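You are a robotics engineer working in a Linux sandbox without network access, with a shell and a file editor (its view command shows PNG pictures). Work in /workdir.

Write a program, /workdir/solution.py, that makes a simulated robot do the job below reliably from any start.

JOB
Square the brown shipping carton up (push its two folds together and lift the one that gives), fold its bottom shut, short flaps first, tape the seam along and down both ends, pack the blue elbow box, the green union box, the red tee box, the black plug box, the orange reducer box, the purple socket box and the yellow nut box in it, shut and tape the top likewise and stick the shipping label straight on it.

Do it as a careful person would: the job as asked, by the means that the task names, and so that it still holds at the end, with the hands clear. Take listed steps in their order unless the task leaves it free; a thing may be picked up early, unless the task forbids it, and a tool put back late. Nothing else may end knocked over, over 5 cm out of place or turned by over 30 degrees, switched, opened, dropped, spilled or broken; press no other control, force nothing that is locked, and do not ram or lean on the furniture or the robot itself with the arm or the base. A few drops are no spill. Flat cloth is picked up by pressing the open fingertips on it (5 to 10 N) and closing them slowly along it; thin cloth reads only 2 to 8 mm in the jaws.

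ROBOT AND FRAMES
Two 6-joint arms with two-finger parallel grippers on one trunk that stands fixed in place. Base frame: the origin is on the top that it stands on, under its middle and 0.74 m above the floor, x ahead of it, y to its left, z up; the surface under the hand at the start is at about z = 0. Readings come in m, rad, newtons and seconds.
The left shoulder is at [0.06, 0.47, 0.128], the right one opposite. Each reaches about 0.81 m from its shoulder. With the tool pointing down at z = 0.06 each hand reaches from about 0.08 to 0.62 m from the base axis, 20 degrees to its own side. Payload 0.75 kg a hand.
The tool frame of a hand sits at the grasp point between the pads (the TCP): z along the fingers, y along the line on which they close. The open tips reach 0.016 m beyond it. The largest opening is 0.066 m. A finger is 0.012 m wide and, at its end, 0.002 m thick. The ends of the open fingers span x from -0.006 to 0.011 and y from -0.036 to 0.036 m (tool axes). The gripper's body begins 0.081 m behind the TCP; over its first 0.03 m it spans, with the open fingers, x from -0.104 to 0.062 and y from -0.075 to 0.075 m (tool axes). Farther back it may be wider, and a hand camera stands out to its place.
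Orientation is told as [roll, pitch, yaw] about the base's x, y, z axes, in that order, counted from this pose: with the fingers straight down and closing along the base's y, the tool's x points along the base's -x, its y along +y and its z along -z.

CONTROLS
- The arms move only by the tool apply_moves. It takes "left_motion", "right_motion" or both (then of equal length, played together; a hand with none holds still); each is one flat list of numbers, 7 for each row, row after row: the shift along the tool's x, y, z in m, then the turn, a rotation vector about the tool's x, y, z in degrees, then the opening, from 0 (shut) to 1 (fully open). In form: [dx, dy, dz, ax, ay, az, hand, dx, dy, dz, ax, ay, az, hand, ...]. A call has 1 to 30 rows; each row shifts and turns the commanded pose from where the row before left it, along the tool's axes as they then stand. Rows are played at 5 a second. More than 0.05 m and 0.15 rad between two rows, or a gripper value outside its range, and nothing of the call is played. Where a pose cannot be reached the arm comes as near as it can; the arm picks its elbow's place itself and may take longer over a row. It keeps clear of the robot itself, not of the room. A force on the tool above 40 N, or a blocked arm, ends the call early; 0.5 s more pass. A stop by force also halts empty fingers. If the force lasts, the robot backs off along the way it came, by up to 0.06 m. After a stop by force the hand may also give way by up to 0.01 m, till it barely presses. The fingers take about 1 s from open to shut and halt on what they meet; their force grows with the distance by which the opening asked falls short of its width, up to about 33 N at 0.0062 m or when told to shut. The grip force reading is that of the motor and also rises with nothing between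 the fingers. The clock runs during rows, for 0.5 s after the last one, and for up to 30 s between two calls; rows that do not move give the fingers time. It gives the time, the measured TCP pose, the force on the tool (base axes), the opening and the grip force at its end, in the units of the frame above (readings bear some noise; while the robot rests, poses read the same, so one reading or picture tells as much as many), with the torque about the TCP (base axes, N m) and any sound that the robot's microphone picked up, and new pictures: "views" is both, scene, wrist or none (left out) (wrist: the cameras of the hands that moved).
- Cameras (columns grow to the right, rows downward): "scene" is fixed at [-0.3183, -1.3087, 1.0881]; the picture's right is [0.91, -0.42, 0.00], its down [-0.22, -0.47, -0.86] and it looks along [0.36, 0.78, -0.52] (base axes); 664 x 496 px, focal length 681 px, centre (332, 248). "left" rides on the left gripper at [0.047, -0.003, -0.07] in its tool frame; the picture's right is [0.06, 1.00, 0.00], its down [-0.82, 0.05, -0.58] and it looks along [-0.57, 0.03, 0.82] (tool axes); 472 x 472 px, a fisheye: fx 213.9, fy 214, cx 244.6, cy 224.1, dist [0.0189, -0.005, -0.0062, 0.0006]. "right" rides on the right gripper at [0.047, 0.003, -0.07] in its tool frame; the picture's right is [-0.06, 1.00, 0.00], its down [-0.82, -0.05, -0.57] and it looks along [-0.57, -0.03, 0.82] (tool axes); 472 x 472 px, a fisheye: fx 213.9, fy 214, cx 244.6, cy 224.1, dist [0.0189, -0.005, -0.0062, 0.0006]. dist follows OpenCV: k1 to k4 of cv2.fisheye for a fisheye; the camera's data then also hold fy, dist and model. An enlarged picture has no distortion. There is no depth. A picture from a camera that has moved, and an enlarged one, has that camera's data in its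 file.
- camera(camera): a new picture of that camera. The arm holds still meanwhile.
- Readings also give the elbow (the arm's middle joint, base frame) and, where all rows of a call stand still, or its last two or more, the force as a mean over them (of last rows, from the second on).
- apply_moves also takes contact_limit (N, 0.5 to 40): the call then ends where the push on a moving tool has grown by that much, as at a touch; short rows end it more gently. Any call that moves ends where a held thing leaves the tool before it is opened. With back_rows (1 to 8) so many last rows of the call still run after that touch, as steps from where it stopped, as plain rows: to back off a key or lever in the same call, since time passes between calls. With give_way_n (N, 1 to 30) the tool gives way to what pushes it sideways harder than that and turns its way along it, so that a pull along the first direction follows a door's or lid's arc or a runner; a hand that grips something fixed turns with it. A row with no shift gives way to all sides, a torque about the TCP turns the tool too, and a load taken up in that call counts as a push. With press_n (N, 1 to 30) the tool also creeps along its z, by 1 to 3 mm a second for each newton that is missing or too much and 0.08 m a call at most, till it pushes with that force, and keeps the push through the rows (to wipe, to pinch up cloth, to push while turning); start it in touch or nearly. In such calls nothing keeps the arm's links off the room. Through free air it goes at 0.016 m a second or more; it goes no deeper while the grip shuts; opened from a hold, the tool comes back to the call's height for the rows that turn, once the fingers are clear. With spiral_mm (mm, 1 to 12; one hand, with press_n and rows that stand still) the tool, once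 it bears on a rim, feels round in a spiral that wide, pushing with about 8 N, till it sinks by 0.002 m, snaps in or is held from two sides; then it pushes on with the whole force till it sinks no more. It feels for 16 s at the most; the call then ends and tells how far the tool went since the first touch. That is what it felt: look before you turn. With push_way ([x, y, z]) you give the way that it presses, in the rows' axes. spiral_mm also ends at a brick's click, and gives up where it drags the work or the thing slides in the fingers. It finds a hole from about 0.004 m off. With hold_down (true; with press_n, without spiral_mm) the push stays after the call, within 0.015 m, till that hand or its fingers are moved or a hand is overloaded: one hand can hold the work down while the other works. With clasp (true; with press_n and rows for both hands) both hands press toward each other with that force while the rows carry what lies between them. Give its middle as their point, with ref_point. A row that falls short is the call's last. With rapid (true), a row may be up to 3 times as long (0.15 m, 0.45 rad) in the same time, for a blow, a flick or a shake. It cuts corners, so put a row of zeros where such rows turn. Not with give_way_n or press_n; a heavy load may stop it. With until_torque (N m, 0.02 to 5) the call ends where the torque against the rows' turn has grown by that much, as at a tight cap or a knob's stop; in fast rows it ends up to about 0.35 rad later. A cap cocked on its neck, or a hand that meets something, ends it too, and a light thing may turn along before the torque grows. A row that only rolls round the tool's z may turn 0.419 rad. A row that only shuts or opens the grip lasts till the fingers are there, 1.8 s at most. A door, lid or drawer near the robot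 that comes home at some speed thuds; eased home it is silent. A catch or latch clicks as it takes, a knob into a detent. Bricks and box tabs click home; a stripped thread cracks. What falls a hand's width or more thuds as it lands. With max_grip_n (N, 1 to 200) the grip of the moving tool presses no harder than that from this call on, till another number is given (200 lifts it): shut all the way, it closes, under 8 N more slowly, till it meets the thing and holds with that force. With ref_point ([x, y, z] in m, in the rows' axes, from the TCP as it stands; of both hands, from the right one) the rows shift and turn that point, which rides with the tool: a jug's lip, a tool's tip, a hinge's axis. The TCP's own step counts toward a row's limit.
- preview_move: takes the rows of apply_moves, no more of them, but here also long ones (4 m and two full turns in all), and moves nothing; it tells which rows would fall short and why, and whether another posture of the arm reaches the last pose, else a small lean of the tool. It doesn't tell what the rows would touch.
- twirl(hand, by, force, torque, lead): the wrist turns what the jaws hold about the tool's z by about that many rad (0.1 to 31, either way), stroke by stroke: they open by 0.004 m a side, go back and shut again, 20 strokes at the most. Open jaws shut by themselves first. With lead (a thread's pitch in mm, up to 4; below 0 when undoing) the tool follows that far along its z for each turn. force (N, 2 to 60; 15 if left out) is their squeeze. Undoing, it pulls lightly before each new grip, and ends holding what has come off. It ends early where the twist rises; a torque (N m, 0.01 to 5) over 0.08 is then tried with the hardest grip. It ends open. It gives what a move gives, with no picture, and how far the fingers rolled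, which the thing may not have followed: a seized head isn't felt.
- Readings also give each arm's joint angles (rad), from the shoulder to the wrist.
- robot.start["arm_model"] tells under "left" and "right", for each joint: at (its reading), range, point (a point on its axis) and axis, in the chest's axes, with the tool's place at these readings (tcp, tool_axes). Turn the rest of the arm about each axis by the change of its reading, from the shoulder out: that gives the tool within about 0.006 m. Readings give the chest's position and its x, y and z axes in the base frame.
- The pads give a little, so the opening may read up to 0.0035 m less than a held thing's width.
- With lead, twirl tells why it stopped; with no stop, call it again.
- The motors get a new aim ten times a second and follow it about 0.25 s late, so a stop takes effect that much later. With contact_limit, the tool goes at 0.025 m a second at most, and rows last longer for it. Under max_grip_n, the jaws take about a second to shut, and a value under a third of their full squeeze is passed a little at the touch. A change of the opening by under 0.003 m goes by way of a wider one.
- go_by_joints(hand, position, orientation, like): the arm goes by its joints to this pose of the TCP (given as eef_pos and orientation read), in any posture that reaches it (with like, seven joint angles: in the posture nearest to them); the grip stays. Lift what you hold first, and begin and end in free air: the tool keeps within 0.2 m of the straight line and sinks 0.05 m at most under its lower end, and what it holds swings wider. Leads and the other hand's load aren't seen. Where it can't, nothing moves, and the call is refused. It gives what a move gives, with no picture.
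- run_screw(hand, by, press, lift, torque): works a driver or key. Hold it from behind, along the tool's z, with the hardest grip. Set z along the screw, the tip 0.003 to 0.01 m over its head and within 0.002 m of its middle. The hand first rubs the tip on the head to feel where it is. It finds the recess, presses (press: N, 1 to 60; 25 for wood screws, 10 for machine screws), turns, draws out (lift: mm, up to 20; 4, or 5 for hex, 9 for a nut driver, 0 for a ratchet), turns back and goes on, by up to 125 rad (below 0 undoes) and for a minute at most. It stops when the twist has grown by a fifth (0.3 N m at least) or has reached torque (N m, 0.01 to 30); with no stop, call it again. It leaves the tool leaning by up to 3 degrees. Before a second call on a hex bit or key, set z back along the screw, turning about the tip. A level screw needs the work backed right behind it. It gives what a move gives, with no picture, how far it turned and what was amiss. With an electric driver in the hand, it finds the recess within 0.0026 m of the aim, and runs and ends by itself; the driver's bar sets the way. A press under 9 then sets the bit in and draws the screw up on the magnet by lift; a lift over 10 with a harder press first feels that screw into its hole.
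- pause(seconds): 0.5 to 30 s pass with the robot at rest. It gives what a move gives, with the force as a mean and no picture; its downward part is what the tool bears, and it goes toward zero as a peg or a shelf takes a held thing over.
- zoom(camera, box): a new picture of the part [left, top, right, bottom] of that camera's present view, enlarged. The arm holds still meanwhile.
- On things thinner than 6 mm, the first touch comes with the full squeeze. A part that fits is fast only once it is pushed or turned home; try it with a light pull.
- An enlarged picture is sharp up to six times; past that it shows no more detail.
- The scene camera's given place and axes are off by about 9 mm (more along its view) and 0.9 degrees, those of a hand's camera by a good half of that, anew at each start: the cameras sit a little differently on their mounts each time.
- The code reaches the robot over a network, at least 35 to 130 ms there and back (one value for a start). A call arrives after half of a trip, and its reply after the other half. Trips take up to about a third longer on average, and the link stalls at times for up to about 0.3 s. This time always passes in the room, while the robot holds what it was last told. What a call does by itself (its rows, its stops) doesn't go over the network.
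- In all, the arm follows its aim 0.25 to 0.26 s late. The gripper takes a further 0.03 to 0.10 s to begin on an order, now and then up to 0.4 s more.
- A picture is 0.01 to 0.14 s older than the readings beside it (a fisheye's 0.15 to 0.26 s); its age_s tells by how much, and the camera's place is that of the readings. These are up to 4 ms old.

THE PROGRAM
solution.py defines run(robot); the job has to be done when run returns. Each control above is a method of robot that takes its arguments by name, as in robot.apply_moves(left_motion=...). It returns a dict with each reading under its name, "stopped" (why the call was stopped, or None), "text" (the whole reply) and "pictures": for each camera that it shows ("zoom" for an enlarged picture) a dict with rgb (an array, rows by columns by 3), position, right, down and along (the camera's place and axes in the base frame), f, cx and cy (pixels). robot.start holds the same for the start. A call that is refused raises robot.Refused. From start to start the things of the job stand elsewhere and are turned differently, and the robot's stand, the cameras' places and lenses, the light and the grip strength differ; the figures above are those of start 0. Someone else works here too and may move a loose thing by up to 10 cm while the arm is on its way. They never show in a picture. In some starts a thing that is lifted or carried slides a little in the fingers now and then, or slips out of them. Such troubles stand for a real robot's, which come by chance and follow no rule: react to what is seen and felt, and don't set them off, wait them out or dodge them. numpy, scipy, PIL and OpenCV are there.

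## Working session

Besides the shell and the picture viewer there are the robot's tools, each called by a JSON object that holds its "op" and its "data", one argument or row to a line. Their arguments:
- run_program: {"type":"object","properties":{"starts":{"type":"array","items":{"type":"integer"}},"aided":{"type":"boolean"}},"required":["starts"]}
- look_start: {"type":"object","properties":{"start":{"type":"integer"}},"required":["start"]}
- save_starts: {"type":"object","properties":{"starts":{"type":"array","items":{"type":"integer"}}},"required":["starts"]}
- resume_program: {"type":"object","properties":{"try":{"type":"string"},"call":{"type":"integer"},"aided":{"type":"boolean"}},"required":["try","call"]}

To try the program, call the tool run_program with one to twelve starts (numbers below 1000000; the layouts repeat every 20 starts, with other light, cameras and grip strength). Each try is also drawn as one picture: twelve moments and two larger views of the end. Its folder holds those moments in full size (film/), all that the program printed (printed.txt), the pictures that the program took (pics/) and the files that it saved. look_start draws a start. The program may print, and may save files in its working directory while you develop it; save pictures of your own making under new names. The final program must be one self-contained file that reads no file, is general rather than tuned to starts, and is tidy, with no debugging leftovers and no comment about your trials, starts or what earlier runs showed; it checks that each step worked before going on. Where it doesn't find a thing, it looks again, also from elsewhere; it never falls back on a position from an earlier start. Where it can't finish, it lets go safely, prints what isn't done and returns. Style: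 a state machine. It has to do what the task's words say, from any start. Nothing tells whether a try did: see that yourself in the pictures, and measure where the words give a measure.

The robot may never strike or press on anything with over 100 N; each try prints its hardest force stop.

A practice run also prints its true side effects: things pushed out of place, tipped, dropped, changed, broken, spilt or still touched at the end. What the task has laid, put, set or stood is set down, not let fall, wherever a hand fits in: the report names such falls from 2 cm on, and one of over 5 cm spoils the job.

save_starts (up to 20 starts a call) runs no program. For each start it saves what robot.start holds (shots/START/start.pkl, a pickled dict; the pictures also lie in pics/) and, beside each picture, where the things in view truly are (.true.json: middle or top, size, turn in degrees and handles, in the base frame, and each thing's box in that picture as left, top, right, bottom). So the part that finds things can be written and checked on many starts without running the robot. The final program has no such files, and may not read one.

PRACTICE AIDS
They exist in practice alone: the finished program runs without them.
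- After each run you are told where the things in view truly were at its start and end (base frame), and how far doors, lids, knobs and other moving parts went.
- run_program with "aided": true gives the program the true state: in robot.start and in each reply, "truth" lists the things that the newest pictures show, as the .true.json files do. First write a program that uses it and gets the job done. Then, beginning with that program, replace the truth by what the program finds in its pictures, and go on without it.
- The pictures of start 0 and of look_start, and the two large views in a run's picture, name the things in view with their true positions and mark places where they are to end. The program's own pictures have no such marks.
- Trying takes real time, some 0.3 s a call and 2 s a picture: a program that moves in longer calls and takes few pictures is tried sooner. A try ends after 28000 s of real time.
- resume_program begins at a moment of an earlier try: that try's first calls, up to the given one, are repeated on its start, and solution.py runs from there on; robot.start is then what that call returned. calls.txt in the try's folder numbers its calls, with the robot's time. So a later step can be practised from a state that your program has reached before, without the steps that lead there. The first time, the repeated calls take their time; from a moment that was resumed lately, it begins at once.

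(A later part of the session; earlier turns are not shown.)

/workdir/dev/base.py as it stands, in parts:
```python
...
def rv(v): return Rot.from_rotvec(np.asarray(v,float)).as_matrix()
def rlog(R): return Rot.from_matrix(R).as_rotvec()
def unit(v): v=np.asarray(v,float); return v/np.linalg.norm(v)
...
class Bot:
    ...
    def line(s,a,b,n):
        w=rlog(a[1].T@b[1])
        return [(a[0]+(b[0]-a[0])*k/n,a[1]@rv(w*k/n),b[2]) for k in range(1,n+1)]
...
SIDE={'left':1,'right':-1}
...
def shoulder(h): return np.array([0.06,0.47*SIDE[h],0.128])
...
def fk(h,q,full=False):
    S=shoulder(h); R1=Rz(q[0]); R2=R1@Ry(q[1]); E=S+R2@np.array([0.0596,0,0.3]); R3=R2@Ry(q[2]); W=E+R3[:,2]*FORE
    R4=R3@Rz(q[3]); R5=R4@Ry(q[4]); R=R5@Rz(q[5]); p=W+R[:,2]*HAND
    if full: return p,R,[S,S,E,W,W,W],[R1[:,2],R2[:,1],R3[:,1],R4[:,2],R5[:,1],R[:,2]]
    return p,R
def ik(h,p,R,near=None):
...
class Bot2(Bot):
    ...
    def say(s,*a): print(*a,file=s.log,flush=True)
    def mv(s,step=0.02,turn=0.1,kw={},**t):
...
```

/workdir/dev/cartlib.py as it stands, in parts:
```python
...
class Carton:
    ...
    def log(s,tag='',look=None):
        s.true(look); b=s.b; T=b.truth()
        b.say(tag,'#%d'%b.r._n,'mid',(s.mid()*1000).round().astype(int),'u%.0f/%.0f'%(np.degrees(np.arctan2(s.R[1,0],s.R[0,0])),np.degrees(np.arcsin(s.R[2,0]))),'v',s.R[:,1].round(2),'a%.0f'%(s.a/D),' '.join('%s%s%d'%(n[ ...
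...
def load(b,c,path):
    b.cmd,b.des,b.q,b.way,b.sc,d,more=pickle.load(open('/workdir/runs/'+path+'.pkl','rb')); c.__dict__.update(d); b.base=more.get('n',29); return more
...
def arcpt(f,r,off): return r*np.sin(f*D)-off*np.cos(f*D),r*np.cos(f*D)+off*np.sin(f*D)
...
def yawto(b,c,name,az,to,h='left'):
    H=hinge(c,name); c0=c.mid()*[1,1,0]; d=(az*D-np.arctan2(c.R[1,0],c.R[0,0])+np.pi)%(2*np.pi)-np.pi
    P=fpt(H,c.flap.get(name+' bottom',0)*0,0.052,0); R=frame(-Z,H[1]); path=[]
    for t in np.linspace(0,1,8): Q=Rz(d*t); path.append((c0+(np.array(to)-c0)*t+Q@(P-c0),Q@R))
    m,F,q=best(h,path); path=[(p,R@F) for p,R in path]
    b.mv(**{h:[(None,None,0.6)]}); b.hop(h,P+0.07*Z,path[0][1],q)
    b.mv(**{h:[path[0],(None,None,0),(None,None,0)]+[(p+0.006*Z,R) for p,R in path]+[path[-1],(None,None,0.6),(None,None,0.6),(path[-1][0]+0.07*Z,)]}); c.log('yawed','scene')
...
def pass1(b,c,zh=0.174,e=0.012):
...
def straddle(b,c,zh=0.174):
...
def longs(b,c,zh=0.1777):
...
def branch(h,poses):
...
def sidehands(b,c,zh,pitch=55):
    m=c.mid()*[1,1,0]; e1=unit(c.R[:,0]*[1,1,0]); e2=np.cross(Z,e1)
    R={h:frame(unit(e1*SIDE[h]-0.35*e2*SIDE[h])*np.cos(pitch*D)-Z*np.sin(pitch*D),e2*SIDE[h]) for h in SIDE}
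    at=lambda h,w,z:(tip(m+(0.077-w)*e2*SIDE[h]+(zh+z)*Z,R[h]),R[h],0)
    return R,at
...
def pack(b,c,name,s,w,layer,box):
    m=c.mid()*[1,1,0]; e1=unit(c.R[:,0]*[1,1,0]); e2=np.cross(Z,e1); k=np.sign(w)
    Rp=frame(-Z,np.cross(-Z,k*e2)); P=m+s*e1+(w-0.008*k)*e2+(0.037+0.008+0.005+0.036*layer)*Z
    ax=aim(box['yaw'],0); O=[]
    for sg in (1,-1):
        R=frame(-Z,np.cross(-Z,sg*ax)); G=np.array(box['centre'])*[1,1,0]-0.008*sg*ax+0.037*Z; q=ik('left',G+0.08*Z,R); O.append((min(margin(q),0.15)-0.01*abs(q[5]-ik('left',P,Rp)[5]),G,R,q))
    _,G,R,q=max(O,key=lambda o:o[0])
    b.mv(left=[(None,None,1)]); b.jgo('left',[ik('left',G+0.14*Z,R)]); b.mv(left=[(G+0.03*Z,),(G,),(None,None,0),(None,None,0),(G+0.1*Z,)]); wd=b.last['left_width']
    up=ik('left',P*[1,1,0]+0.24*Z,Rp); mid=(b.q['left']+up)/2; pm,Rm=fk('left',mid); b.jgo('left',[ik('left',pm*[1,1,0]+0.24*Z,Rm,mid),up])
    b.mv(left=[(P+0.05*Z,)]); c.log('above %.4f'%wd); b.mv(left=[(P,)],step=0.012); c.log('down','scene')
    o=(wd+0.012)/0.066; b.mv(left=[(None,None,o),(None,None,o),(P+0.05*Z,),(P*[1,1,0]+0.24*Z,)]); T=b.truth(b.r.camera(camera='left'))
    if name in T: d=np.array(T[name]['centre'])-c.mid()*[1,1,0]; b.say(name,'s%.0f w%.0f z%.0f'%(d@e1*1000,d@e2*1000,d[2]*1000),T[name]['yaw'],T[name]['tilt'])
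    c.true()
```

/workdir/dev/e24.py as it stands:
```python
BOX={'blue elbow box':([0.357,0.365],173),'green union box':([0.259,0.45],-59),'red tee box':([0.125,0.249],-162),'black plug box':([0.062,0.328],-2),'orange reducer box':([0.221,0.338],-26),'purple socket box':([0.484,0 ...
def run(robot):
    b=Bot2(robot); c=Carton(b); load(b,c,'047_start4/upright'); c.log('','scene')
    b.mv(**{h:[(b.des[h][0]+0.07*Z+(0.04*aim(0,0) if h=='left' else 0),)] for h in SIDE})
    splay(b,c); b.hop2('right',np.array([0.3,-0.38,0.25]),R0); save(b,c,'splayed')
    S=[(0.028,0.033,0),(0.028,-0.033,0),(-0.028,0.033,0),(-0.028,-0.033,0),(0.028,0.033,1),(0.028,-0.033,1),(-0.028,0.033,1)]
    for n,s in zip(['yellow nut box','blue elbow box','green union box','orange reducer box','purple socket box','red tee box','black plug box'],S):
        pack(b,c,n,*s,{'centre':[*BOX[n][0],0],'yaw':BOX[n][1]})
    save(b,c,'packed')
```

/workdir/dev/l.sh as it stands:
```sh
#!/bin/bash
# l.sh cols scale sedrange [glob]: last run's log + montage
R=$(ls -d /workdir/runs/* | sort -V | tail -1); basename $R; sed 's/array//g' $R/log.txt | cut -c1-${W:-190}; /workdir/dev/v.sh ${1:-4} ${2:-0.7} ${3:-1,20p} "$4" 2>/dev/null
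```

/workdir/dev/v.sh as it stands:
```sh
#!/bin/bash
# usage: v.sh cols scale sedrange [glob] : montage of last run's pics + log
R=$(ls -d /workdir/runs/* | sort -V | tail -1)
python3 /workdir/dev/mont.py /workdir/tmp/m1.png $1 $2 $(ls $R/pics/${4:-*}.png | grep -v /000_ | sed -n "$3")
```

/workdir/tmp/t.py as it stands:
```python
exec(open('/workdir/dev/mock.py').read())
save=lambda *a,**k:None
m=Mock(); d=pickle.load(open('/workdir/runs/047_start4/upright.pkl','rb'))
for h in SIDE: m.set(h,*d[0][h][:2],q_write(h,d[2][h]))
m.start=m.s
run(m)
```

```bash
cd /workdir; python3 - <<'EOF'
s=open('dev/cartlib.py').read()
s=s.replace("""    up=ik('left',P*[1,1,0]+0.24*Z,Rp); mid=(b.q['left']+up)/2; pm,Rm=fk('left',mid); b.jgo('left',[ik('left',pm*[1,1,0]+0.24*Z,Rm,mid),up])
    b.mv(left=[(P+0.05*Z,)]);""","""    U=(m+0.235*Z,rv(np.cross(unit((P-shoulder('left'))*[1,1,0]),Z)*20*D)@Rp)
    up=ik('left',*U); mid=0.7*b.q['left']+0.3*up; pm,Rm=fk('left',mid); b.jgo('left',[ik('left',pm*[1,1,0]+0.24*Z,Rm,mid),up])
    b.mv(left=[(P*[1,1,0]+0.15*Z,Rp),(P+0.03*Z,)]);""")
s=s.replace("(P+0.05*Z,),(P*[1,1,0]+0.24*Z,)]); T=","(P*[1,1,0]+0.15*Z,),U]); T=")
s=s.replace("b.jgo('left',[ik('left',G+0.14*Z,R)]);","q=ik('left',G+0.12*Z,R); mid=0.3*b.q['left']+0.7*q; pm,Rm=fk('left',mid); b.jgo('left',[ik('left',pm*[1,1,0]+0.22*Z,Rm,mid),q]);")
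open('dev/cartlib.py','w').write(s)
EOF
cat dev/base.py dev/cartlib.py dev/gunlib.py dev/e24.py > solution.py; python3 tmp/t.py 2>&1 | tail -22
```

```text
0.39999999999999997 [ 0.9397  0.2364  1.3895  0.541   1.2057 -1.3909]
jgo right 7 [ 0.   -0.04  0.   -0.01 -0.01  0.  ] 
jgo right 23 [-0.   -0.02  0.   -0.01  0.01  0.  ] 
jgo left 12 [ 0.   -0.    0.    0.01 -0.01  0.  ] 
jgo left 13 [-0.   -0.   -0.02  0.01 -0.01  0.  ] 
jgo left 22 [ 0.   -0.03  0.   -0.   -0.01 -0.  ] 
jgo left 18 [-0.   -0.   -0.02 -0.   -0.01 -0.  ] 
jgo left 22 [ 0.   -0.02  0.    0.01 -0.01  0.  ] 
jgo left 23 [-0.   -0.   -0.02  0.01 -0.01  0.  ] 
jgo left 19 [ 0.   -0.02  0.   -0.   -0.01 -0.  ] 
jgo left 17 [-0.   -0.   -0.02 -0.   -0.01 -0.  ] 
jgo left 18 [ 0.   -0.    0.    0.01 -0.01  0.  ] 
jgo left 21 [-0.   -0.04  0.    0.01 -0.01  0.  ] 
jgo left 26 [-0.   -0.02  0.   -0.01 -0.01 -0.  ] 
Traceback (most recent call last):
  File "/workdir/tmp/t.py", line 6, in <module>
    run(m)
    ~~~^^^
  File "<string>", line 507, in run
  File "<string>", line 413, in pack
  File "<string>", line 145, in mv
RuntimeError: ik left [0.1326 0.2515 0.139 ] [-1.25   -0.3799  2.2554 -0.      1.2661 -1.5642]
```

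```bash
cd /workdir; sed -i "s/,'red tee box','black plug box'\],S)/],S)/" dev/e24.py; cat dev/base.py dev/cartlib.py dev/gunlib.py dev/e24.py > solution.py; python3 tmp/t.py 2>&1 | tail -2
```

```text
jgo left 18 [ 0.   -0.    0.    0.01 -0.01  0.  ] 
jgo left 21 [-0.   -0.04  0.    0.01 -0.01  0.  ] 
```

{"op": "resume_program", "data": {
  "try": "047_start4",
  "call": 132,
  "aided": true
}}

```text
start 4: the program crashed; ended at 332 s after 23 calls; force stops 0; side effects: oc box nut is still touched; picture: runs/048_start4/film.png
truly, at the start (base frame, m): brown shipping carton middle [0.308, 0.052, 0.002], turned -83.0 degrees; blue elbow box middle [0.357, 0.365, 0.018], turned 173.0 degrees; brown shipping carton inside top [0.263, 0.047, 0.079], turned -83.0 degrees; green union box middle [0.259, 0.45, 0.018], turned -59.0 degrees; red tee box middle [0.125, 0.249, 0.018], turned -162.0 degrees; black plug box middle [0.062, 0.328, 0.018], turned -2.0 degrees; orange reducer box middle [0.221, 0.338, 0.018], turned -26.0 degrees; purple socket box middle [0.484, 0.371, 0.018], turned -23.0 degrees; yellow nut box middle [0.349, 0.243, 0.018], turned 74.0 degrees; shipping label middle [0.102, -0.268, 0.075], turned -58.0 degrees; red tape gun middle [0.375, -0.471, 0.029], turned -7.0 degrees; label feeder middle [0.124, -0.254, 0.038], turned -58.0 degrees; brown shipping carton right wall middle [0.329, -0.132, 0.004], turned to 2.0 degrees (shut 90.0, open 0.0); brown shipping carton right top flap middle [0.413, -0.122, 0.004], turned to -0.0 degrees (shut 90.0, open 0.0); brown shipping carton right bottom flap middle [0.245, -0.141, 0.004], turned to -0.0 degrees (shut 90.0, open 0.0); brown shipping carton back wall middle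 [0.325, -0.097, 0.011], turned to 178.0 degrees (shut 90.0, open 0.0)
truly, at the end (base frame, m): brown shipping carton middle [0.362, 0.065, 0.052], turned -48.0 degrees; blue elbow box middle [0.357, 0.365, 0.018], turned 173.0 degrees; brown shipping carton inside top [0.305, 0.013, 0.008], turned -48.0 degrees; green union box middle [0.259, 0.45, 0.018], turned -59.0 degrees; red tee box middle [0.125, 0.249, 0.018], turned -162.0 degrees; black plug box middle [0.062, 0.328, 0.018], turned -2.0 degrees; orange reducer box middle [0.221, 0.338, 0.018], turned -26.0 degrees; purple socket box middle [0.484, 0.371, 0.018], turned -23.0 degrees; yellow nut box middle [0.352, 0.026, 0.029], turned 42.0 degrees; shipping label middle [0.102, -0.268, 0.075], turned -58.0 degrees; brown shipping carton front bottom flap middle [0.334, 0.039, 0.002], turned to 90.0 degrees (shut 90.0, open 0.0); brown shipping carton right bottom flap middle [0.354, -0.041, 0.005], turned to 89.7 degrees (shut 90.0, open 0.0); brown shipping carton back bottom flap middle [0.276, -0.012, 0.002], turned to 90.0 degrees (shut 90.0, open 0.0); brown shipping carton right wall middle [0.379, -0.07, 0.052], turned to 90.0 degrees (shut 90.0, open 0.0); brown shipping carton front top flap middle [0.383, 0.083, 0.129], turned to -46.4 degrees (shut 90.0, open 0.0); brown shipping carton left bottom flap middle [0.256, 0.068, 0.005], turned to 89.7 degrees (shut 90.0, open 0.0)
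truly, parts that move: brown shipping carton right wall turns from 90 (shut) to 0 (open) degrees: 2 at the start, 2 to 90 on the way, 90 at the end; brown shipping carton right top flap turns from 90 (shut) to 0 (open) degrees: -0 at the start, -0 to -0 on the way, -0 at the end; brown shipping carton right bottom flap turns from 90 (shut) to 0 (open) degrees: -0 at the start, -0 to 89.9 on the way, 89.7 at the end; brown shipping carton back wall turns from 90 (shut) to 0 (open) degrees: 178 at the start, 90 to 178 on the way, 90 at the end; brown shipping carton left wall turns from 90 (shut) to 0 (open) degrees: 89.9 at the start, 89.9 to 90 on the way, 90 at the end; brown shipping carton left bottom flap turns from 90 (shut) to 0 (open) degrees: 89.9 at the start, 89.7 to 89.9 on the way, 89.7 at the end; brown shipping carton left top flap turns from 90 (shut) to 0 (open) degrees: 0 at the start, 0 to 10.5 on the way, 1.4 at the end; brown shipping carton back bottom flap turns from 90 (shut) to 0 (open) degrees: 90.2 at the start, 90 to 90.2 on the way, 90 at the end
Traceback (most recent call last):
  File "solution.py", line 507, in run
    pack(b,c,n,*s,{'centre':[*BOX[n][0],0],'yaw':BOX[n][1]})
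    ~~~~^^^^^^^^^^^^^^^^^^^^^^^^^^^^^^^^^^^^^^^^^^^^^^^^^^^^
  File "solution.py", line 417, in pack
    o=(wd+0.012)/0.066; b.mv(left=[(None,None,o),(None,None,o),(P*[1,1,0]+0.15*Z,),U]); T=b.truth(b.r.camera(camera='left'))
                        ~~~~^^^^^^^^^^^^^^^^^^^^^^^^^^^^^^^^^^^^^^^^^^^^^^^^^^^^^^^^^^
  File "solution.py", line 149, in mv
    r=s.play(out,**kw)
  File "solution.py", line 104, in _p
    def _p(s,ways,**kw): _check(s,ways); return _play(s,ways,**kw)
                                                ~~~~~^^^^^^^^^^^^^
  File "solution.py", line 33, in play
    s.last=s.r.apply_moves(views='none',**a,**kw)
           ~~~~~~~~~~~~~~~^^^^^^^^^^^^^^^^^^^^^^^
Refused: row 3 steps farther than a row can; nothing moved
```

```bash
cd /workdir; W=260 dev/l.sh 5 0.55 '2,16p' | grep -v jgo
```

```text
048_start4
 #2 mid [308  24  52] u-50/-0 v [-0. -0.  1.] a90 lB89 rB89 | l[ 1  0 -2] F[ 0  0 -9] r[ 0 -1 -1] F[-2  0 -7] 
0.4183504341173823 [-0.8823  0.0874  1.5919 -0.2377  0.8905  0.1411]
0.39999999999999997 [ 0.9397  0.2364  1.3895  0.541   1.2057 -1.391 ]
in #8 mid [309  24  52] u-50/-0 v [-0. -0.  1.] a90 bB90 bT-11 fB90 fT-10 | l[-2 -5  4] F[-5 -1  4] r[1 2 1] F[12 15  3] 
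-30 #9 mid [308  25  52] u-50/0 v [-0. -0.  1.] a90 bB90 bT-30 fB90 fT-29 | l[-5 -5  2] F[-1 -6  8] r[3 1 2] F[12 15  2] 
-60 #10 mid [309  25  52] u-50/0 v [-0. -0.  1.] a90 bB90 bT-51 fB90 fT-53 | l[-5 -7  5] F[-2 -5 11] r[4 1 6] F[12 16  4] 
-85 #11 mid [309  25  52] u-50/-0 v [ 0. -0.  1.] a90 bB90 bT-77 fB90 fT-81 | l[-2 -5  7] F[ 0 -4 10] r[1 0 5] F[ 2  1 10] 
held #13 mid [309  25  52] u-50/-0 v [ 0. -0.  1.] a90 bB90 bT-81 fB90 fT-85 | l[-2 -4  4] F[-2 -4  7] r[ 1 -1  2] F[3 1 7] 
off #15 mid [309  26  52] u-50/0 v [-0.  0.  1.] a90 bT-47 fT-49 | l[ 1  0 -1] F[ 1  0 -8] r[ 1 -2 -1] F[-2 -2 -7] 
SAVED splayed 147
above 0.0414 #21 mid [305  13  52] u-48/-0 v [-0. -0.  1.] a90 bB90 fB90 fT-46 rB89 | l[-1  1 -2] F[ 2 -4  4] r[-2 -3  0] F[5 2 1] 
down #23 mid [305  13  52] u-48/-0 v [ 0. -0.  1.] a90 bB90 fB90 fT-46 lB89 rB89 | l[ 1  1 -2] F[ 1 -4  4] r[-2 -3  0] F[5 2 2] 
```

View /workdir/tmp/m1.png

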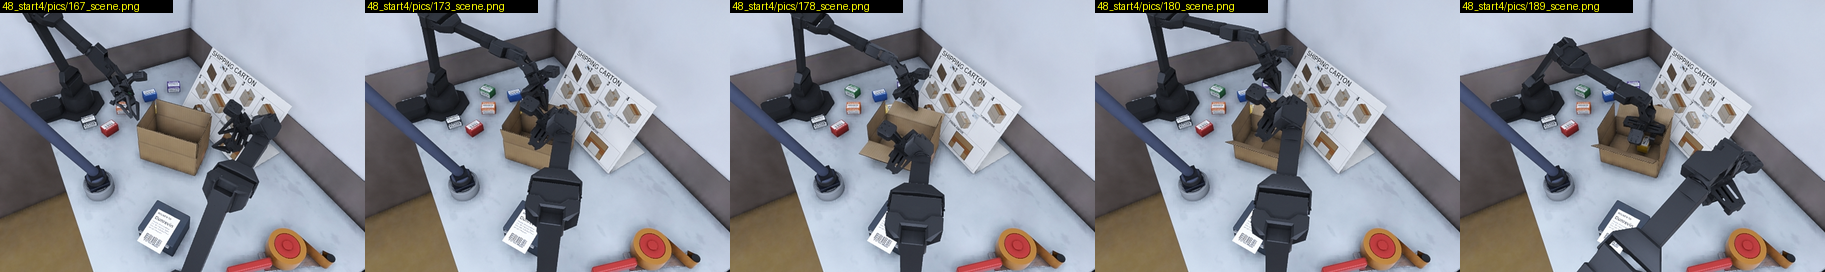

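```bash
cd /workdir; cat >> dev/base.py <<'EOF'
_play0=_play
def _play(s,ways,**kw):
    out={h:[] for h in ways}; prev={h:s.cmd[h] for h in ways}
    for row in zip(*ways.values()):
        n=max(1,*[int(np.ceil(max(np.linalg.norm(r[0]-prev[h][0])/0.046,np.linalg.norm(rlog(prev[h][1].T@r[1]))/0.145))) for h,r in zip(ways,row)])
        for h,r in zip(ways,row): out[h]+=s.line(prev[h],r,n); prev[h]=r
    return _play0(s,out,**kw)
EOF
python3 - <<'EOF'
s=open('/workdir/dev/e24.py').read()
s=s.replace("047_start4/upright","048_start4/splayed")
i=s.index("    b.mv(**{h"); j=s.index("    S=[")
open('/workdir/dev/e25.py','w').write(s[:i]+s[j:])
EOF
cat dev/base.py dev/cartlib.py dev/gunlib.py dev/e25.py > solution.py
```

```text
(no output)
```

{"op": "resume_program", "data": {
  "try": "048_start4",
  "call": 147,
  "aided": true
}}

```text
start 4: the program ran to its end; ended at 425 s after 46 calls; force stops 0; side effects: none; picture: runs/049_start4/film.png
truly, at the start (base frame, m): brown shipping carton middle [0.308, 0.052, 0.002], turned -83.0 degrees; blue elbow box middle [0.357, 0.365, 0.018], turned 173.0 degrees; brown shipping carton inside top [0.263, 0.047, 0.079], turned -83.0 degrees; green union box middle [0.259, 0.45, 0.018], turned -59.0 degrees; red tee box middle [0.125, 0.249, 0.018], turned -162.0 degrees; black plug box middle [0.062, 0.328, 0.018], turned -2.0 degrees; orange reducer box middle [0.221, 0.338, 0.018], turned -26.0 degrees; purple socket box middle [0.484, 0.371, 0.018], turned -23.0 degrees; yellow nut box middle [0.349, 0.243, 0.018], turned 74.0 degrees; shipping label middle [0.102, -0.268, 0.075], turned -58.0 degrees; red tape gun middle [0.375, -0.471, 0.029], turned -7.0 degrees; label feeder middle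 [0.124, -0.254, 0.038], turned -58.0 degrees; brown shipping carton right wall middle [0.329, -0.132, 0.004], turned to 2.0 degrees (shut 90.0, open 0.0); brown shipping carton right top flap middle [0.413, -0.122, 0.004], turned to -0.0 degrees (shut 90.0, open 0.0); brown shipping carton right bottom flap middle [0.245, -0.141, 0.004], turned to -0.0 degrees (shut 90.0, open 0.0); brown shipping carton back wall middle [0.325, -0.097, 0.011], turned to 178.0 degrees (shut 90.0, open 0.0)
truly, at the end (base frame, m): brown shipping carton middle [0.365, 0.061, 0.052], turned -48.0 degrees; blue elbow box middle [0.3, -0.035, 0.024], turned -139.0 degrees; brown shipping carton inside top [0.308, 0.01, 0.008], turned -48.0 degrees; green union box middle [0.312, 0.05, 0.024], turned -137.0 degrees; red tee box middle [0.125, 0.249, 0.018], turned -162.0 degrees; black plug box middle [0.062, 0.328, 0.018], turned -2.0 degrees; orange reducer box middle [0.263, 0.004, 0.024], turned 42.0 degrees; purple socket box middle [0.352, 0.012, 0.061], turned -137.0 degrees; yellow nut box middle [0.354, 0.022, 0.024], turned 42.0 degrees; shipping label middle [0.102, -0.268, 0.075], turned -58.0 degrees; brown shipping carton right top flap middle [0.382, -0.073, 0.137], turned to -0.0 degrees (shut 90.0, open 0.0); brown shipping carton back top flap middle [0.229, -0.059, 0.129], turned to -46.9 degrees (shut 90.0, open 0.0); brown shipping carton left top flap middle [0.234, 0.093, 0.137], turned to 1.4 degrees (shut 90.0, open 0.0); brown shipping carton front top flap middle [0.386, 0.08, 0.129], turned to -46.4 degrees (shut 90.0, open 0.0); brown shipping carton back wall middle [0.25, -0.041, 0.052], turned to 90.0 degrees (shut 90.0, open 0.0); brown shipping carton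 right wall middle [0.382, -0.073, 0.052], turned to 90.0 degrees (shut 90.0, open 0.0)
truly, parts that move: brown shipping carton right wall turns from 90 (shut) to 0 (open) degrees: 2 at the start, 2 to 90 on the way, 90 at the end; brown shipping carton right top flap turns from 90 (shut) to 0 (open) degrees: -0 at the start, -0 to -0 on the way, -0 at the end; brown shipping carton right bottom flap turns from 90 (shut) to 0 (open) degrees: -0 at the start, -0 to 89.7 on the way, 89.7 at the end; brown shipping carton back wall turns from 90 (shut) to 0 (open) degrees: 178 at the start, 90 to 178 on the way, 90 at the end; brown shipping carton left top flap turns from 90 (shut) to 0 (open) degrees: 1.4 at the start, 1.4 to 1.4 on the way, 1.4 at the end; brown shipping carton left wall turns from 90 (shut) to 0 (open) degrees: 90 at the start, 90 to 90 on the way, 90 at the end; brown shipping carton back top flap turns from 90 (shut) to 0 (open) degrees: 0 at the start, -81.3 to 0 on the way, -46.9 at the end; brown shipping carton front top flap turns from 90 (shut) to 0 (open) degrees: 0.7 at the start, -85.6 to 0.7 on the way, -46.4 at the end
```

```bash
cd /workdir; W=160 dev/l.sh 5 0.55 '3,16p' | grep -v jgo
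```

```text
049_start4
 #2 mid [309  26  52] u-50/0 v [-0.  0.  1.] a90 bT-47 fT-49 | l[ 0 -1  3] F[ 2 -1 -5] r[ 0 -1  0] F[10  5  4] 
above 0.0413 #7 mid [305  13  52] u-48/-0 v [ 0. -0.  1.] a90 fB90 fT-46 lB89 rB89 | l[ 0  1 -2] F[ 2 -3  4] r[-2 -3  0] F[5 1 1] 
down #9 mid [305  13  53] u-48/-0 v [0. 0. 1.] a90 fB90 fT-46 lB89 rB89 | l[ 1  0 -2] F[ 5 -8 11] r[-2 -3  0] F[5 2 0] 
yellow nut box s20 w44 z24 42.0 6
above 0.0418 #16 mid [305  13  52] u-48/0 v [0. 0. 1.] a90 bB90 bT-46 fB90 rB89 | l[ 1 -1 -3] F[ 4 -5  4] r[-3 -4  1] F[2 1 1] 
down #18 mid [305  13  52] u-48/-0 v [ 0. -0.  1.] a90 bB90 fB90 lB89 rB89 | l[ 0 -1 -1] F[ 2 -4  4] r[-3 -4  1] F[3 1 0] 
blue elbow box s27 w-35 z24 -138.0 7
above 0.0414 #25 mid [305  13  52] u-48/-0 v [-0. -0.  1.] a90 bB90 fB90 fT-46 lB89 | l[-1  0 -2] F[ 1 -3  3] r[-3 -4  1] F[1 0 0] 
down #27 mid [305  13  52] u-48/0 v [-0. -0.  1.] a90 bB90 fB90 lB89 rB89 | l[-1  0 -2] F[ 1 -3  5] r[-3 -4  1] F[1 1 0] 
green union box s-23 w30 z24 -137.0 7
above 0.0413 #34 mid [307  10  52] u-48/-0 v [ 0. -0.  1.] a90 bB90 bT-46 fB90 lB89 | l[ 0  0 -3] F[ 1 -4  4] r[-3 -4  2] F[ 0 -1  0] 
down #36 mid [307  10  52] u-48/0 v [-0. -0.  1.] a90 bB90 fB90 lB89 rB89 | l[ 1 -1 -2] F[ 1 -4  4] r[-3 -4  2] F[0 1 1] 
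orange reducer box s-25 w-37 z24 42.0 6
above 0.0414 #43 mid [307  10  52] u-48/0 v [-0. -0.  1.] a90 fB90 fT-46 rB89 | l[ 3 -1  7] F[ 10 -19   3] r[-4 -4  2] F[1 0 0] 
down #45 mid [308  10  52] u-48/-0 v [0. 0. 1.] a90 bB90 fB90 fT-46 rB89 | l[ 2  0 -2] F[ 3 -5  4] r[-4 -4  2] F[0 0 0] 
purple socket box s28 w34 z61 -137.0 6
SAVED packed 193
```

View /workdir/tmp/m1.png

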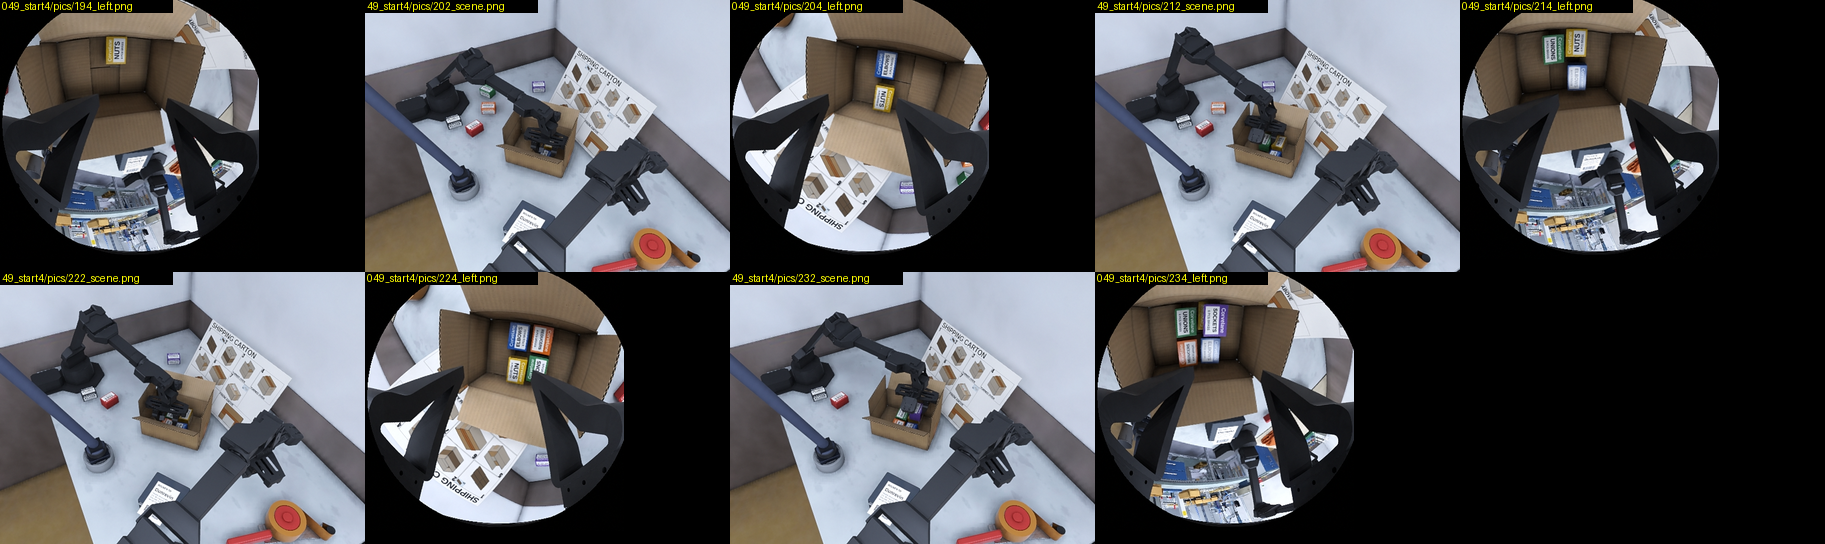

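```bash
cd /workdir
cat >> dev/cartlib.py <<'EOF'
def unsplay(b,c,top=40,zh=0.1025):
    R,at=sidehands(b,c,zh); lf=lambda h,f,off=0.004:at(h,*arcpt(f,0.06,off))
    b.mv(left=[(None,None,0)],right=[(None,None,0)])
    for h in SIDE: mg,q=branch(h,[at(h,-0.08,0.1),lf(h,top)]); b.say(mg,q); b.hop2(h,*at(h,-0.08,0.11)[:2],q)
    b.mv(**{h:[at(h,-0.08,0.035)] for h in SIDE}); c.log('out','scene')
    for fs in ((-45,-30),(-15,0),(15,30),(top,)): b.mv(**{h:[lf(h,f) for f in fs] for h in SIDE},step=0.01); c.log(fs[-1])
    b.mv(**{h:[lf(h,15),lf(h,-10),at(h,-0.03,0.13)] for h in SIDE},step=0.012); c.log('off','scene')
EOF
cat > dev/e26.py <<'EOF'
def run(robot):
    b=Bot2(robot); c=Carton(b); load(b,c,'049_start4/packed'); c.log('','scene'); Bot2.hop=Bot2.hop2
    unsplay(b,c); save(b,c,'unsplayed'); pass1(b,c,0.099); straddle(b,c,0.099); save(b,c,'straddled'); longs(b,c,0.1025); save(b,c,'topshut')
EOF
cat dev/base.py dev/cartlib.py dev/gunlib.py dev/e26.py > solution.py; sed -i 's#047_start4/upright#049_start4/packed#' tmp/t.py; python3 tmp/t.py 2>&1 | tail -22
```

```text
0.44502372020987063 [-0.6491  0.1405  1.5556 -0.3689  0.9358  0.3943]
jgo left 15 [ 0.   -0.04  0.   -0.   -0.01 -0.  ] 
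0.39999999999999997 [ 0.9744 -0.128   1.8797  0.5687  1.0949 -1.4566]
jgo right 23 [ 0.    0.    0.    0.   -0.01 -0.  ] 
left 0.07926761851117012
jgo left 8 [-0.   -0.03  0.    0.01 -0.01 -0.  ] 
right 0.39999999999999997
jgo right 31 [-0.   -0.   -0.02  0.    0.01  0.  ] 
left 0.07117310170458988 1.0
jgo left 5 [ 0.   -0.03  0.    0.   -0.01 -0.  ] 
right 0.39999999999999997 1.0
jgo right 22 [-0.   -0.04  0.    0.    0.01 -0.  ] 
0.5217646656909067
jgo left 20 [ 0.   -0.   -0.02 -0.    0.01  0.  ] 
0.3391556123310536
jgo right 18 [ 0.   -0.03  0.   -0.01 -0.01  0.  ] 
```

{"op": "resume_program", "data": {
  "try": "049_start4",
  "call": 193,
  "aided": true
}}

```text
start 4: the program ran to its end; ended at 536 s after 50 calls; force stops 12, the hardest at 59 N; side effects: none; picture: runs/050_start4/film.png
truly, at the start (base frame, m): brown shipping carton middle [0.308, 0.052, 0.002], turned -83.0 degrees; blue elbow box middle [0.357, 0.365, 0.018], turned 173.0 degrees; brown shipping carton inside top [0.263, 0.047, 0.079], turned -83.0 degrees; green union box middle [0.259, 0.45, 0.018], turned -59.0 degrees; red tee box middle [0.125, 0.249, 0.018], turned -162.0 degrees; black plug box middle [0.062, 0.328, 0.018], turned -2.0 degrees; orange reducer box middle [0.221, 0.338, 0.018], turned -26.0 degrees; purple socket box middle [0.484, 0.371, 0.018], turned -23.0 degrees; yellow nut box middle [0.349, 0.243, 0.018], turned 74.0 degrees; shipping label middle [0.102, -0.268, 0.075], turned -58.0 degrees; red tape gun middle [0.375, -0.471, 0.029], turned -7.0 degrees; label feeder middle [0.124, -0.254, 0.038], turned -58.0 degrees; brown shipping carton right wall middle [0.329, -0.132, 0.004], turned to 2.0 degrees (shut 90.0, open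 0.0); brown shipping carton right top flap middle [0.413, -0.122, 0.004], turned to -0.0 degrees (shut 90.0, open 0.0); brown shipping carton right bottom flap middle [0.245, -0.141, 0.004], turned to -0.0 degrees (shut 90.0, open 0.0); brown shipping carton back wall middle [0.325, -0.097, 0.011], turned to 178.0 degrees (shut 90.0, open 0.0)
truly, at the end (base frame, m): brown shipping carton middle [0.413, 0.081, 0.052], turned -32.0 degrees; blue elbow box middle [0.378, -0.028, 0.024], turned -122.0 degrees; brown shipping carton inside top [0.372, 0.016, 0.008], turned -32.0 degrees; green union box middle [0.369, 0.056, 0.024], turned -122.0 degrees; red tee box middle [0.125, 0.249, 0.018], turned -162.0 degrees; black plug box middle [0.062, 0.328, 0.018], turned -2.0 degrees; orange reducer box middle [0.335, -0.004, 0.024], turned 59.0 degrees; purple socket box middle [0.413, 0.033, 0.06], turned -123.0 degrees; yellow nut box middle [0.416, 0.041, 0.024], turned 58.0 degrees; shipping label middle [0.102, -0.268, 0.075], turned -58.0 degrees; brown shipping carton back top flap middle [0.333, -0.046, 0.141], turned to 5.0 degrees (shut 90.0, open 0.0); brown shipping carton front top flap middle [0.41, 0.076, 0.141], turned to 9.5 degrees (shut 90.0, open 0.0); brown shipping carton left top flap middle [0.278, 0.075, 0.137], turned to 1.5 degrees (shut 90.0, open 0.0); brown shipping carton right top flap middle [0.466, -0.043, 0.137], turned to 1.5 degrees (shut 90.0, open 0.0); brown shipping carton back wall middle [0.331, -0.049, 0.052], turned to 90.1 degrees (shut 90.0, open 0.0); brown shipping carton left wall middle [0.277, 0.075, 0.052], turned to 89.9 degrees (shut 90.0, open 0.0)
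truly, parts that move: brown shipping carton right wall turns from 90 (shut) to 0 (open) degrees: 2 at the start, 2 to 90 on the way, 89.9 at the end; brown shipping carton right top flap turns from 90 (shut) to 0 (open) degrees: -0 at the start, -0 to 2.8 on the way, 1.5 at the end; brown shipping carton right bottom flap turns from 90 (shut) to 0 (open) degrees: -0 at the start, -0 to 89.7 on the way, 89.7 at the end; brown shipping carton back wall turns from 90 (shut) to 0 (open) degrees: 178 at the start, 90 to 178 on the way, 90.1 at the end; brown shipping carton front top flap turns from 90 (shut) to 0 (open) degrees: -49.7 at the start, -49.7 to 46.5 on the way, 9.5 at the end; brown shipping carton left top flap turns from 90 (shut) to 0 (open) degrees: 1.4 at the start, 1.1 to 2.8 on the way, 1.5 at the end; brown shipping carton back top flap turns from 90 (shut) to 0 (open) degrees: -47 at the start, -47 to 35 on the way, 5 at the end; brown shipping carton left wall turns from 90 (shut) to 0 (open) degrees: 90 at the start, 89.9 to 90 on the way, 89.9 at the end
STOP stopped in row 4 (left hand): the force on the tool passed its limit at 40 N (the readings are from after the stop); the commanded pose is now the measured one
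STOP stopped in row 10 (right hand): the force on the tool passed its limit at 40 N (the readings are from after the stop); the commanded pose is now the measured one
STOP stopped in row 7 (left hand): the force on the tool passed its limit at 40 N (the readings are from after the stop); the commanded pose is now the measured one
STOP stopped in row 6 (left hand): the force on the tool passed its limit at 40 N (the readings are from after the stop); the commanded pose is now the measured one
STOP stopped in row 6 (left hand): the force on the tool passed its limit at 40 N (the readings are from after the stop); the commanded pose is now the measured one
STOP stopped in row 13 (right hand): the force on the tool passed its limit at 40 N (the readings are from after the stop); the commanded pose is now the measured one
STOP stopped in row 10 (right hand): the force on the tool passed its limit at 40 N (the readings are from after the stop); the commanded pose is now the measured one
STOP stopped in row 10 (right hand): the force on the tool passed its limit at 40 N (the readings are from after the stop); the commanded pose is now the measured one
STOP stopped in row 8 (right hand): the force on the tool passed its limit at 40 N (the readings are from after the stop); the commanded pose is now the measured one
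STOP stopped in row 5 (left hand): the force on the tool passed its limit at 42 N (the readings are from after the stop); the commanded pose is now the measured one
STOP stopped in row 13 (left hand): the force on the tool passed its limit at 40 N (the readings are from after the stop); the commanded pose is now the measured one
STOP stopped in row 1 (right hand): the force on the tool passed its limit at 59 N (the readings are from after the stop); the commanded pose is now the measured one
```

```bash
cd /workdir; W=160 dev/l.sh 5 0.55 '3,16p' | grep -v jgo | sed 's/v \[[^]]*\]//; s/[bflr]B[0-9]* //g'
```

```text
050_start4
 #2 mid [307  10  52] u-48/-0  a90 bT-46 fT-46 | l[ 1  1 -1] F[ 11 -19   6] r[-4 -4  2] F[0 0 2] 
0.4414327049100314 [-0.6522  0.134   1.5643 -0.3629  0.9295  0.3817]
0.39999999999999997 [ 0.9688 -0.1279  1.8796  0.5722  1.1025 -1.4699]
out #7 mid [307  10  52] u-48/-0  a90 bT-46 fT-46 | l[3 0 0] F[ 2 -1  6] r[-1 -1 -1] F[2 0 6] 
-30 #8 mid [308  10  52] u-48/0  a90 bT-22 fT-22 | l[6 3 4] F[ 1  4 -6] r[-1 -2  5] F[ -9 -13   3] 
0 #9 mid [308  10  52] u-48/0  a90 | l[4 2 0] F[ 2  3 -7] r[-1 -1  1] F[ -9 -10  -2] 
30 #10 mid [308  10  52] u-48/0  a90 bT25 fT28 | l[5 1 2] F[4 0 7] r[-2 -2  0] F[-12 -12   0] 
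40 #11 mid [308  10  52] u-48/0  a90 bT35 fT37 | l[5 2 2] F[5 1 8] r[-3 -2  0] F[-10 -13  -1] 
off #13 mid [308  10  52] u-48/0  a90 bT5 fT5 | l[2 2 0] F[-1  0 -8] r[ 0 -1 -3] F[ 1  2 -7] 
SAVED unsplayed 205
left 0.07992453617147222
right 0.39999999999999997
30 #19 mid [314  -4  52] u-39/0  a90 bT5 fT5 lT2 rT2 | l[-15  -1  -2] F[-26  28   0] r[ 29 -24   0] F[32 -5  4] 
60 #20 mid [323 -12  52] u-34/-0  a90 bT5 fT5 lT2 rT2 | l[0 0 0] F[  5 -10  -3] r[0 0 0] F[-7 -6 -5] stopped in row 4 (left hand): the force on the 
92 #22 mid [327 -16  52] u-32/-0  a90 bT5 fT5 lT2 rT2 | l[0 0 0] F[ 1 -6  2] r[0 0 0] F[3 2 2] stopped in row 10 (right hand): the force on the t
back #23 mid [328 -18  52] u-32/0  a90 bT5 fT5 lT2 rT2 | l[0 0 0] F[ 1 -4  4] r[0 0 0] F[ 1 -2  0] stopped in row 7 (left hand): the force on the
left 0.2174934330169597 1.0
right 0.2682790359063092 1.0
down #29 mid [345 -19  52] u-40/0  a90 bT5 fT5 lT2 rT2 | l[0 0 0] F[ 1 -3  1] r[0 0 0] F[-15  -8  -4] stopped in row 6 (left hand): the force on the
dw #30 mid [347 -23  52] u-38/0  a90 bT5 fT5 lT2 rT2 | l[0 0 0] F[ 0  1 -2] r[0 0 0] F[4 3 2] stopped in row 6 (left hand): the force on the tool pa
R44 #31 mid [351 -14  52] u-32/0  a90 bT4 fT5 lT2 rT2 | l[0 0 0] F[-1  4  1] r[0 0 0] F[6 3 2] stopped in row 13 (right hand): the force on the t
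R58 #32 mid [351  -3  52] u-25/-0  a90 bT4 fT5 lT2 rT2 | l[0 0 0] F[-1  1  2] r[0 0 0] F[7 4 2] stopped in row 10 (right hand): the force on the too
R75 #33 mid [351   4  52] u-20/-0  a90 bT4 fT5 lT2 rT2 | l[0 0 0] F[-1  4  1] r[0 0 0] F[-11  -5  -4] stopped in row 10 (right hand): the force o
R95 #34 mid [349   6  52] u-19/-0  a90 bT4 fT5 lT2 rT2 | l[0 0 0] F[-1  3  0] r[0 0 0] F[6 4 3] stopped in row 8 (right hand): the force on the tool
off #36 mid [346  -2  52] u-15/0  a90 bT4 fT5 lT2 rT2 | l[0 0 0] F[ 0 -5 -1] r[0 0 0] F[10  4  2] stopped in row 5 (left hand): the force on the 
SAVED straddled 228
0.3566444941103361
0.39999999999999997
brace #42 mid [373   8  52] u-29/-0  a90 bT4 fT-12 | l[1 2 8] F[-9  9  0] r[0 1 9] F[-9 -8  2] 
30 #43 mid [373   8  52] u-29/-0  a90 bT4 fT7 | l[ 2  0 12] F[-10  11   4] r[0 1 9] F[-8 -8  1] 
60 #44 mid [373   8  52] u-29/0  a90 bT4 fT30 | l[-5 -5 22] F[-14   9  11] r[1 2 9] F[-7 -7  1] 
90 #45 mid [372  14  52] u-32/0  a90 bT4 fT46 lT2 | l[-5 -7 37] F[-7  9 32] r[1 2 9] F[-7 -7  1] 
both #46 mid [373  14  52] u-32/0  a90 bT34 fT46 lT2 rT2 | l[-3 -6 37] F[-7  5 28] r[ 2 -1 37] F[ -8 -20  29] 
press #49 mid [372  14  52] u-32/-0  a90 bT34 fT39 rT1 | l[ 1 -1  2] F[ 0 -1  2] r[0 0 0] F[-3 -3  0] 
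off #51 mid [372  16  52] u-32/0  a90 bT5 fT9 | l[2 0 8] F[-1  0 -9] r[0 2 7] F[-1  2 -8] 
SAVED topshut 243
```

View /workdir/tmp/m1.png

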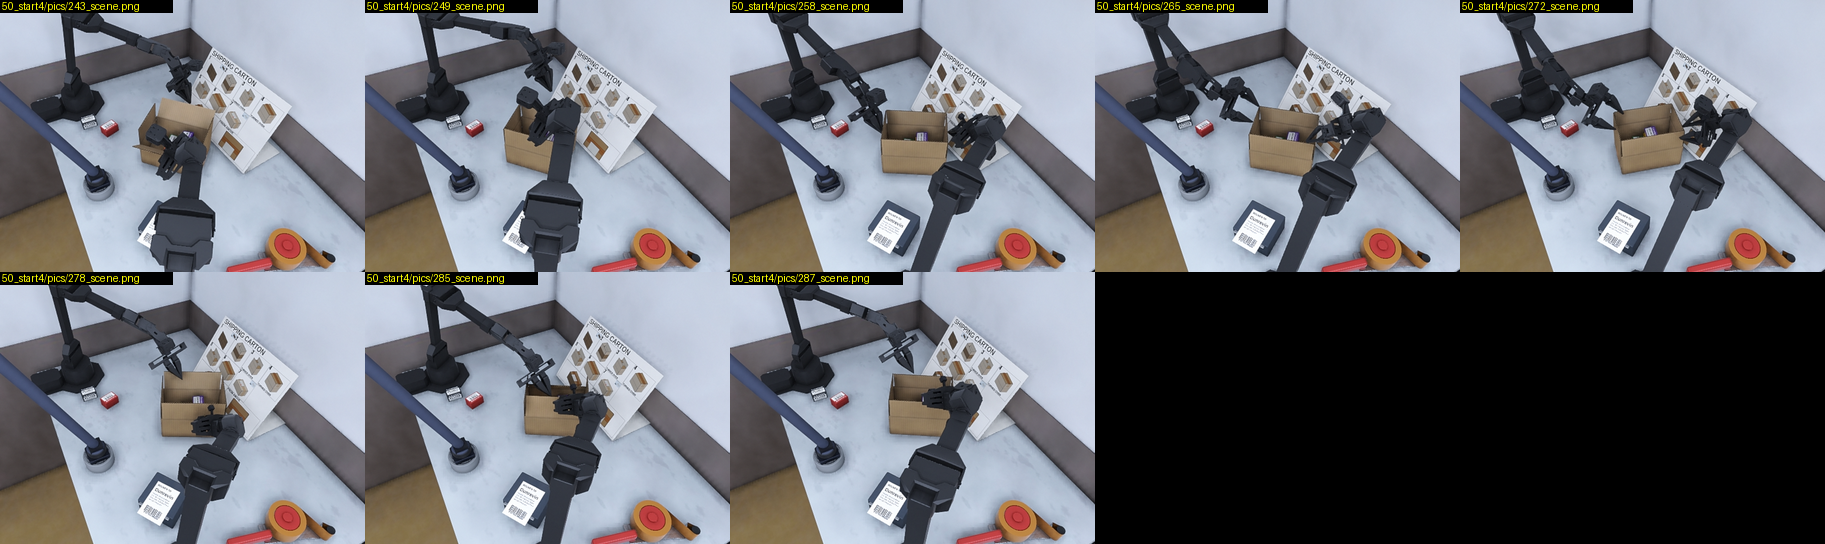

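```bash
cd /workdir
sed -i 's/for fs in ((-45,-30),(-15,0),(15,30),(top,))/for fs in ((-45,-30,-15,0),(12,top))/; s/\[lf(h,15),lf(h,-10),at(h,-0.03,0.13)\]/[lf(h,5),lf(h,-15),at(h,-0.035,0.13)]/' dev/cartlib.py; sed -i 's/unsplay(b,c)/unsplay(b,c,23)/' dev/e26.py
cat >> dev/base.py <<'EOF'
_play1=_play
def _play(s,ways,**kw):
    r=_play1(s,ways,**kw); assert not r['stopped']; return r
EOF
cat dev/base.py dev/cartlib.py dev/gunlib.py dev/e26.py > solution.py
```

```text
(no output)
```

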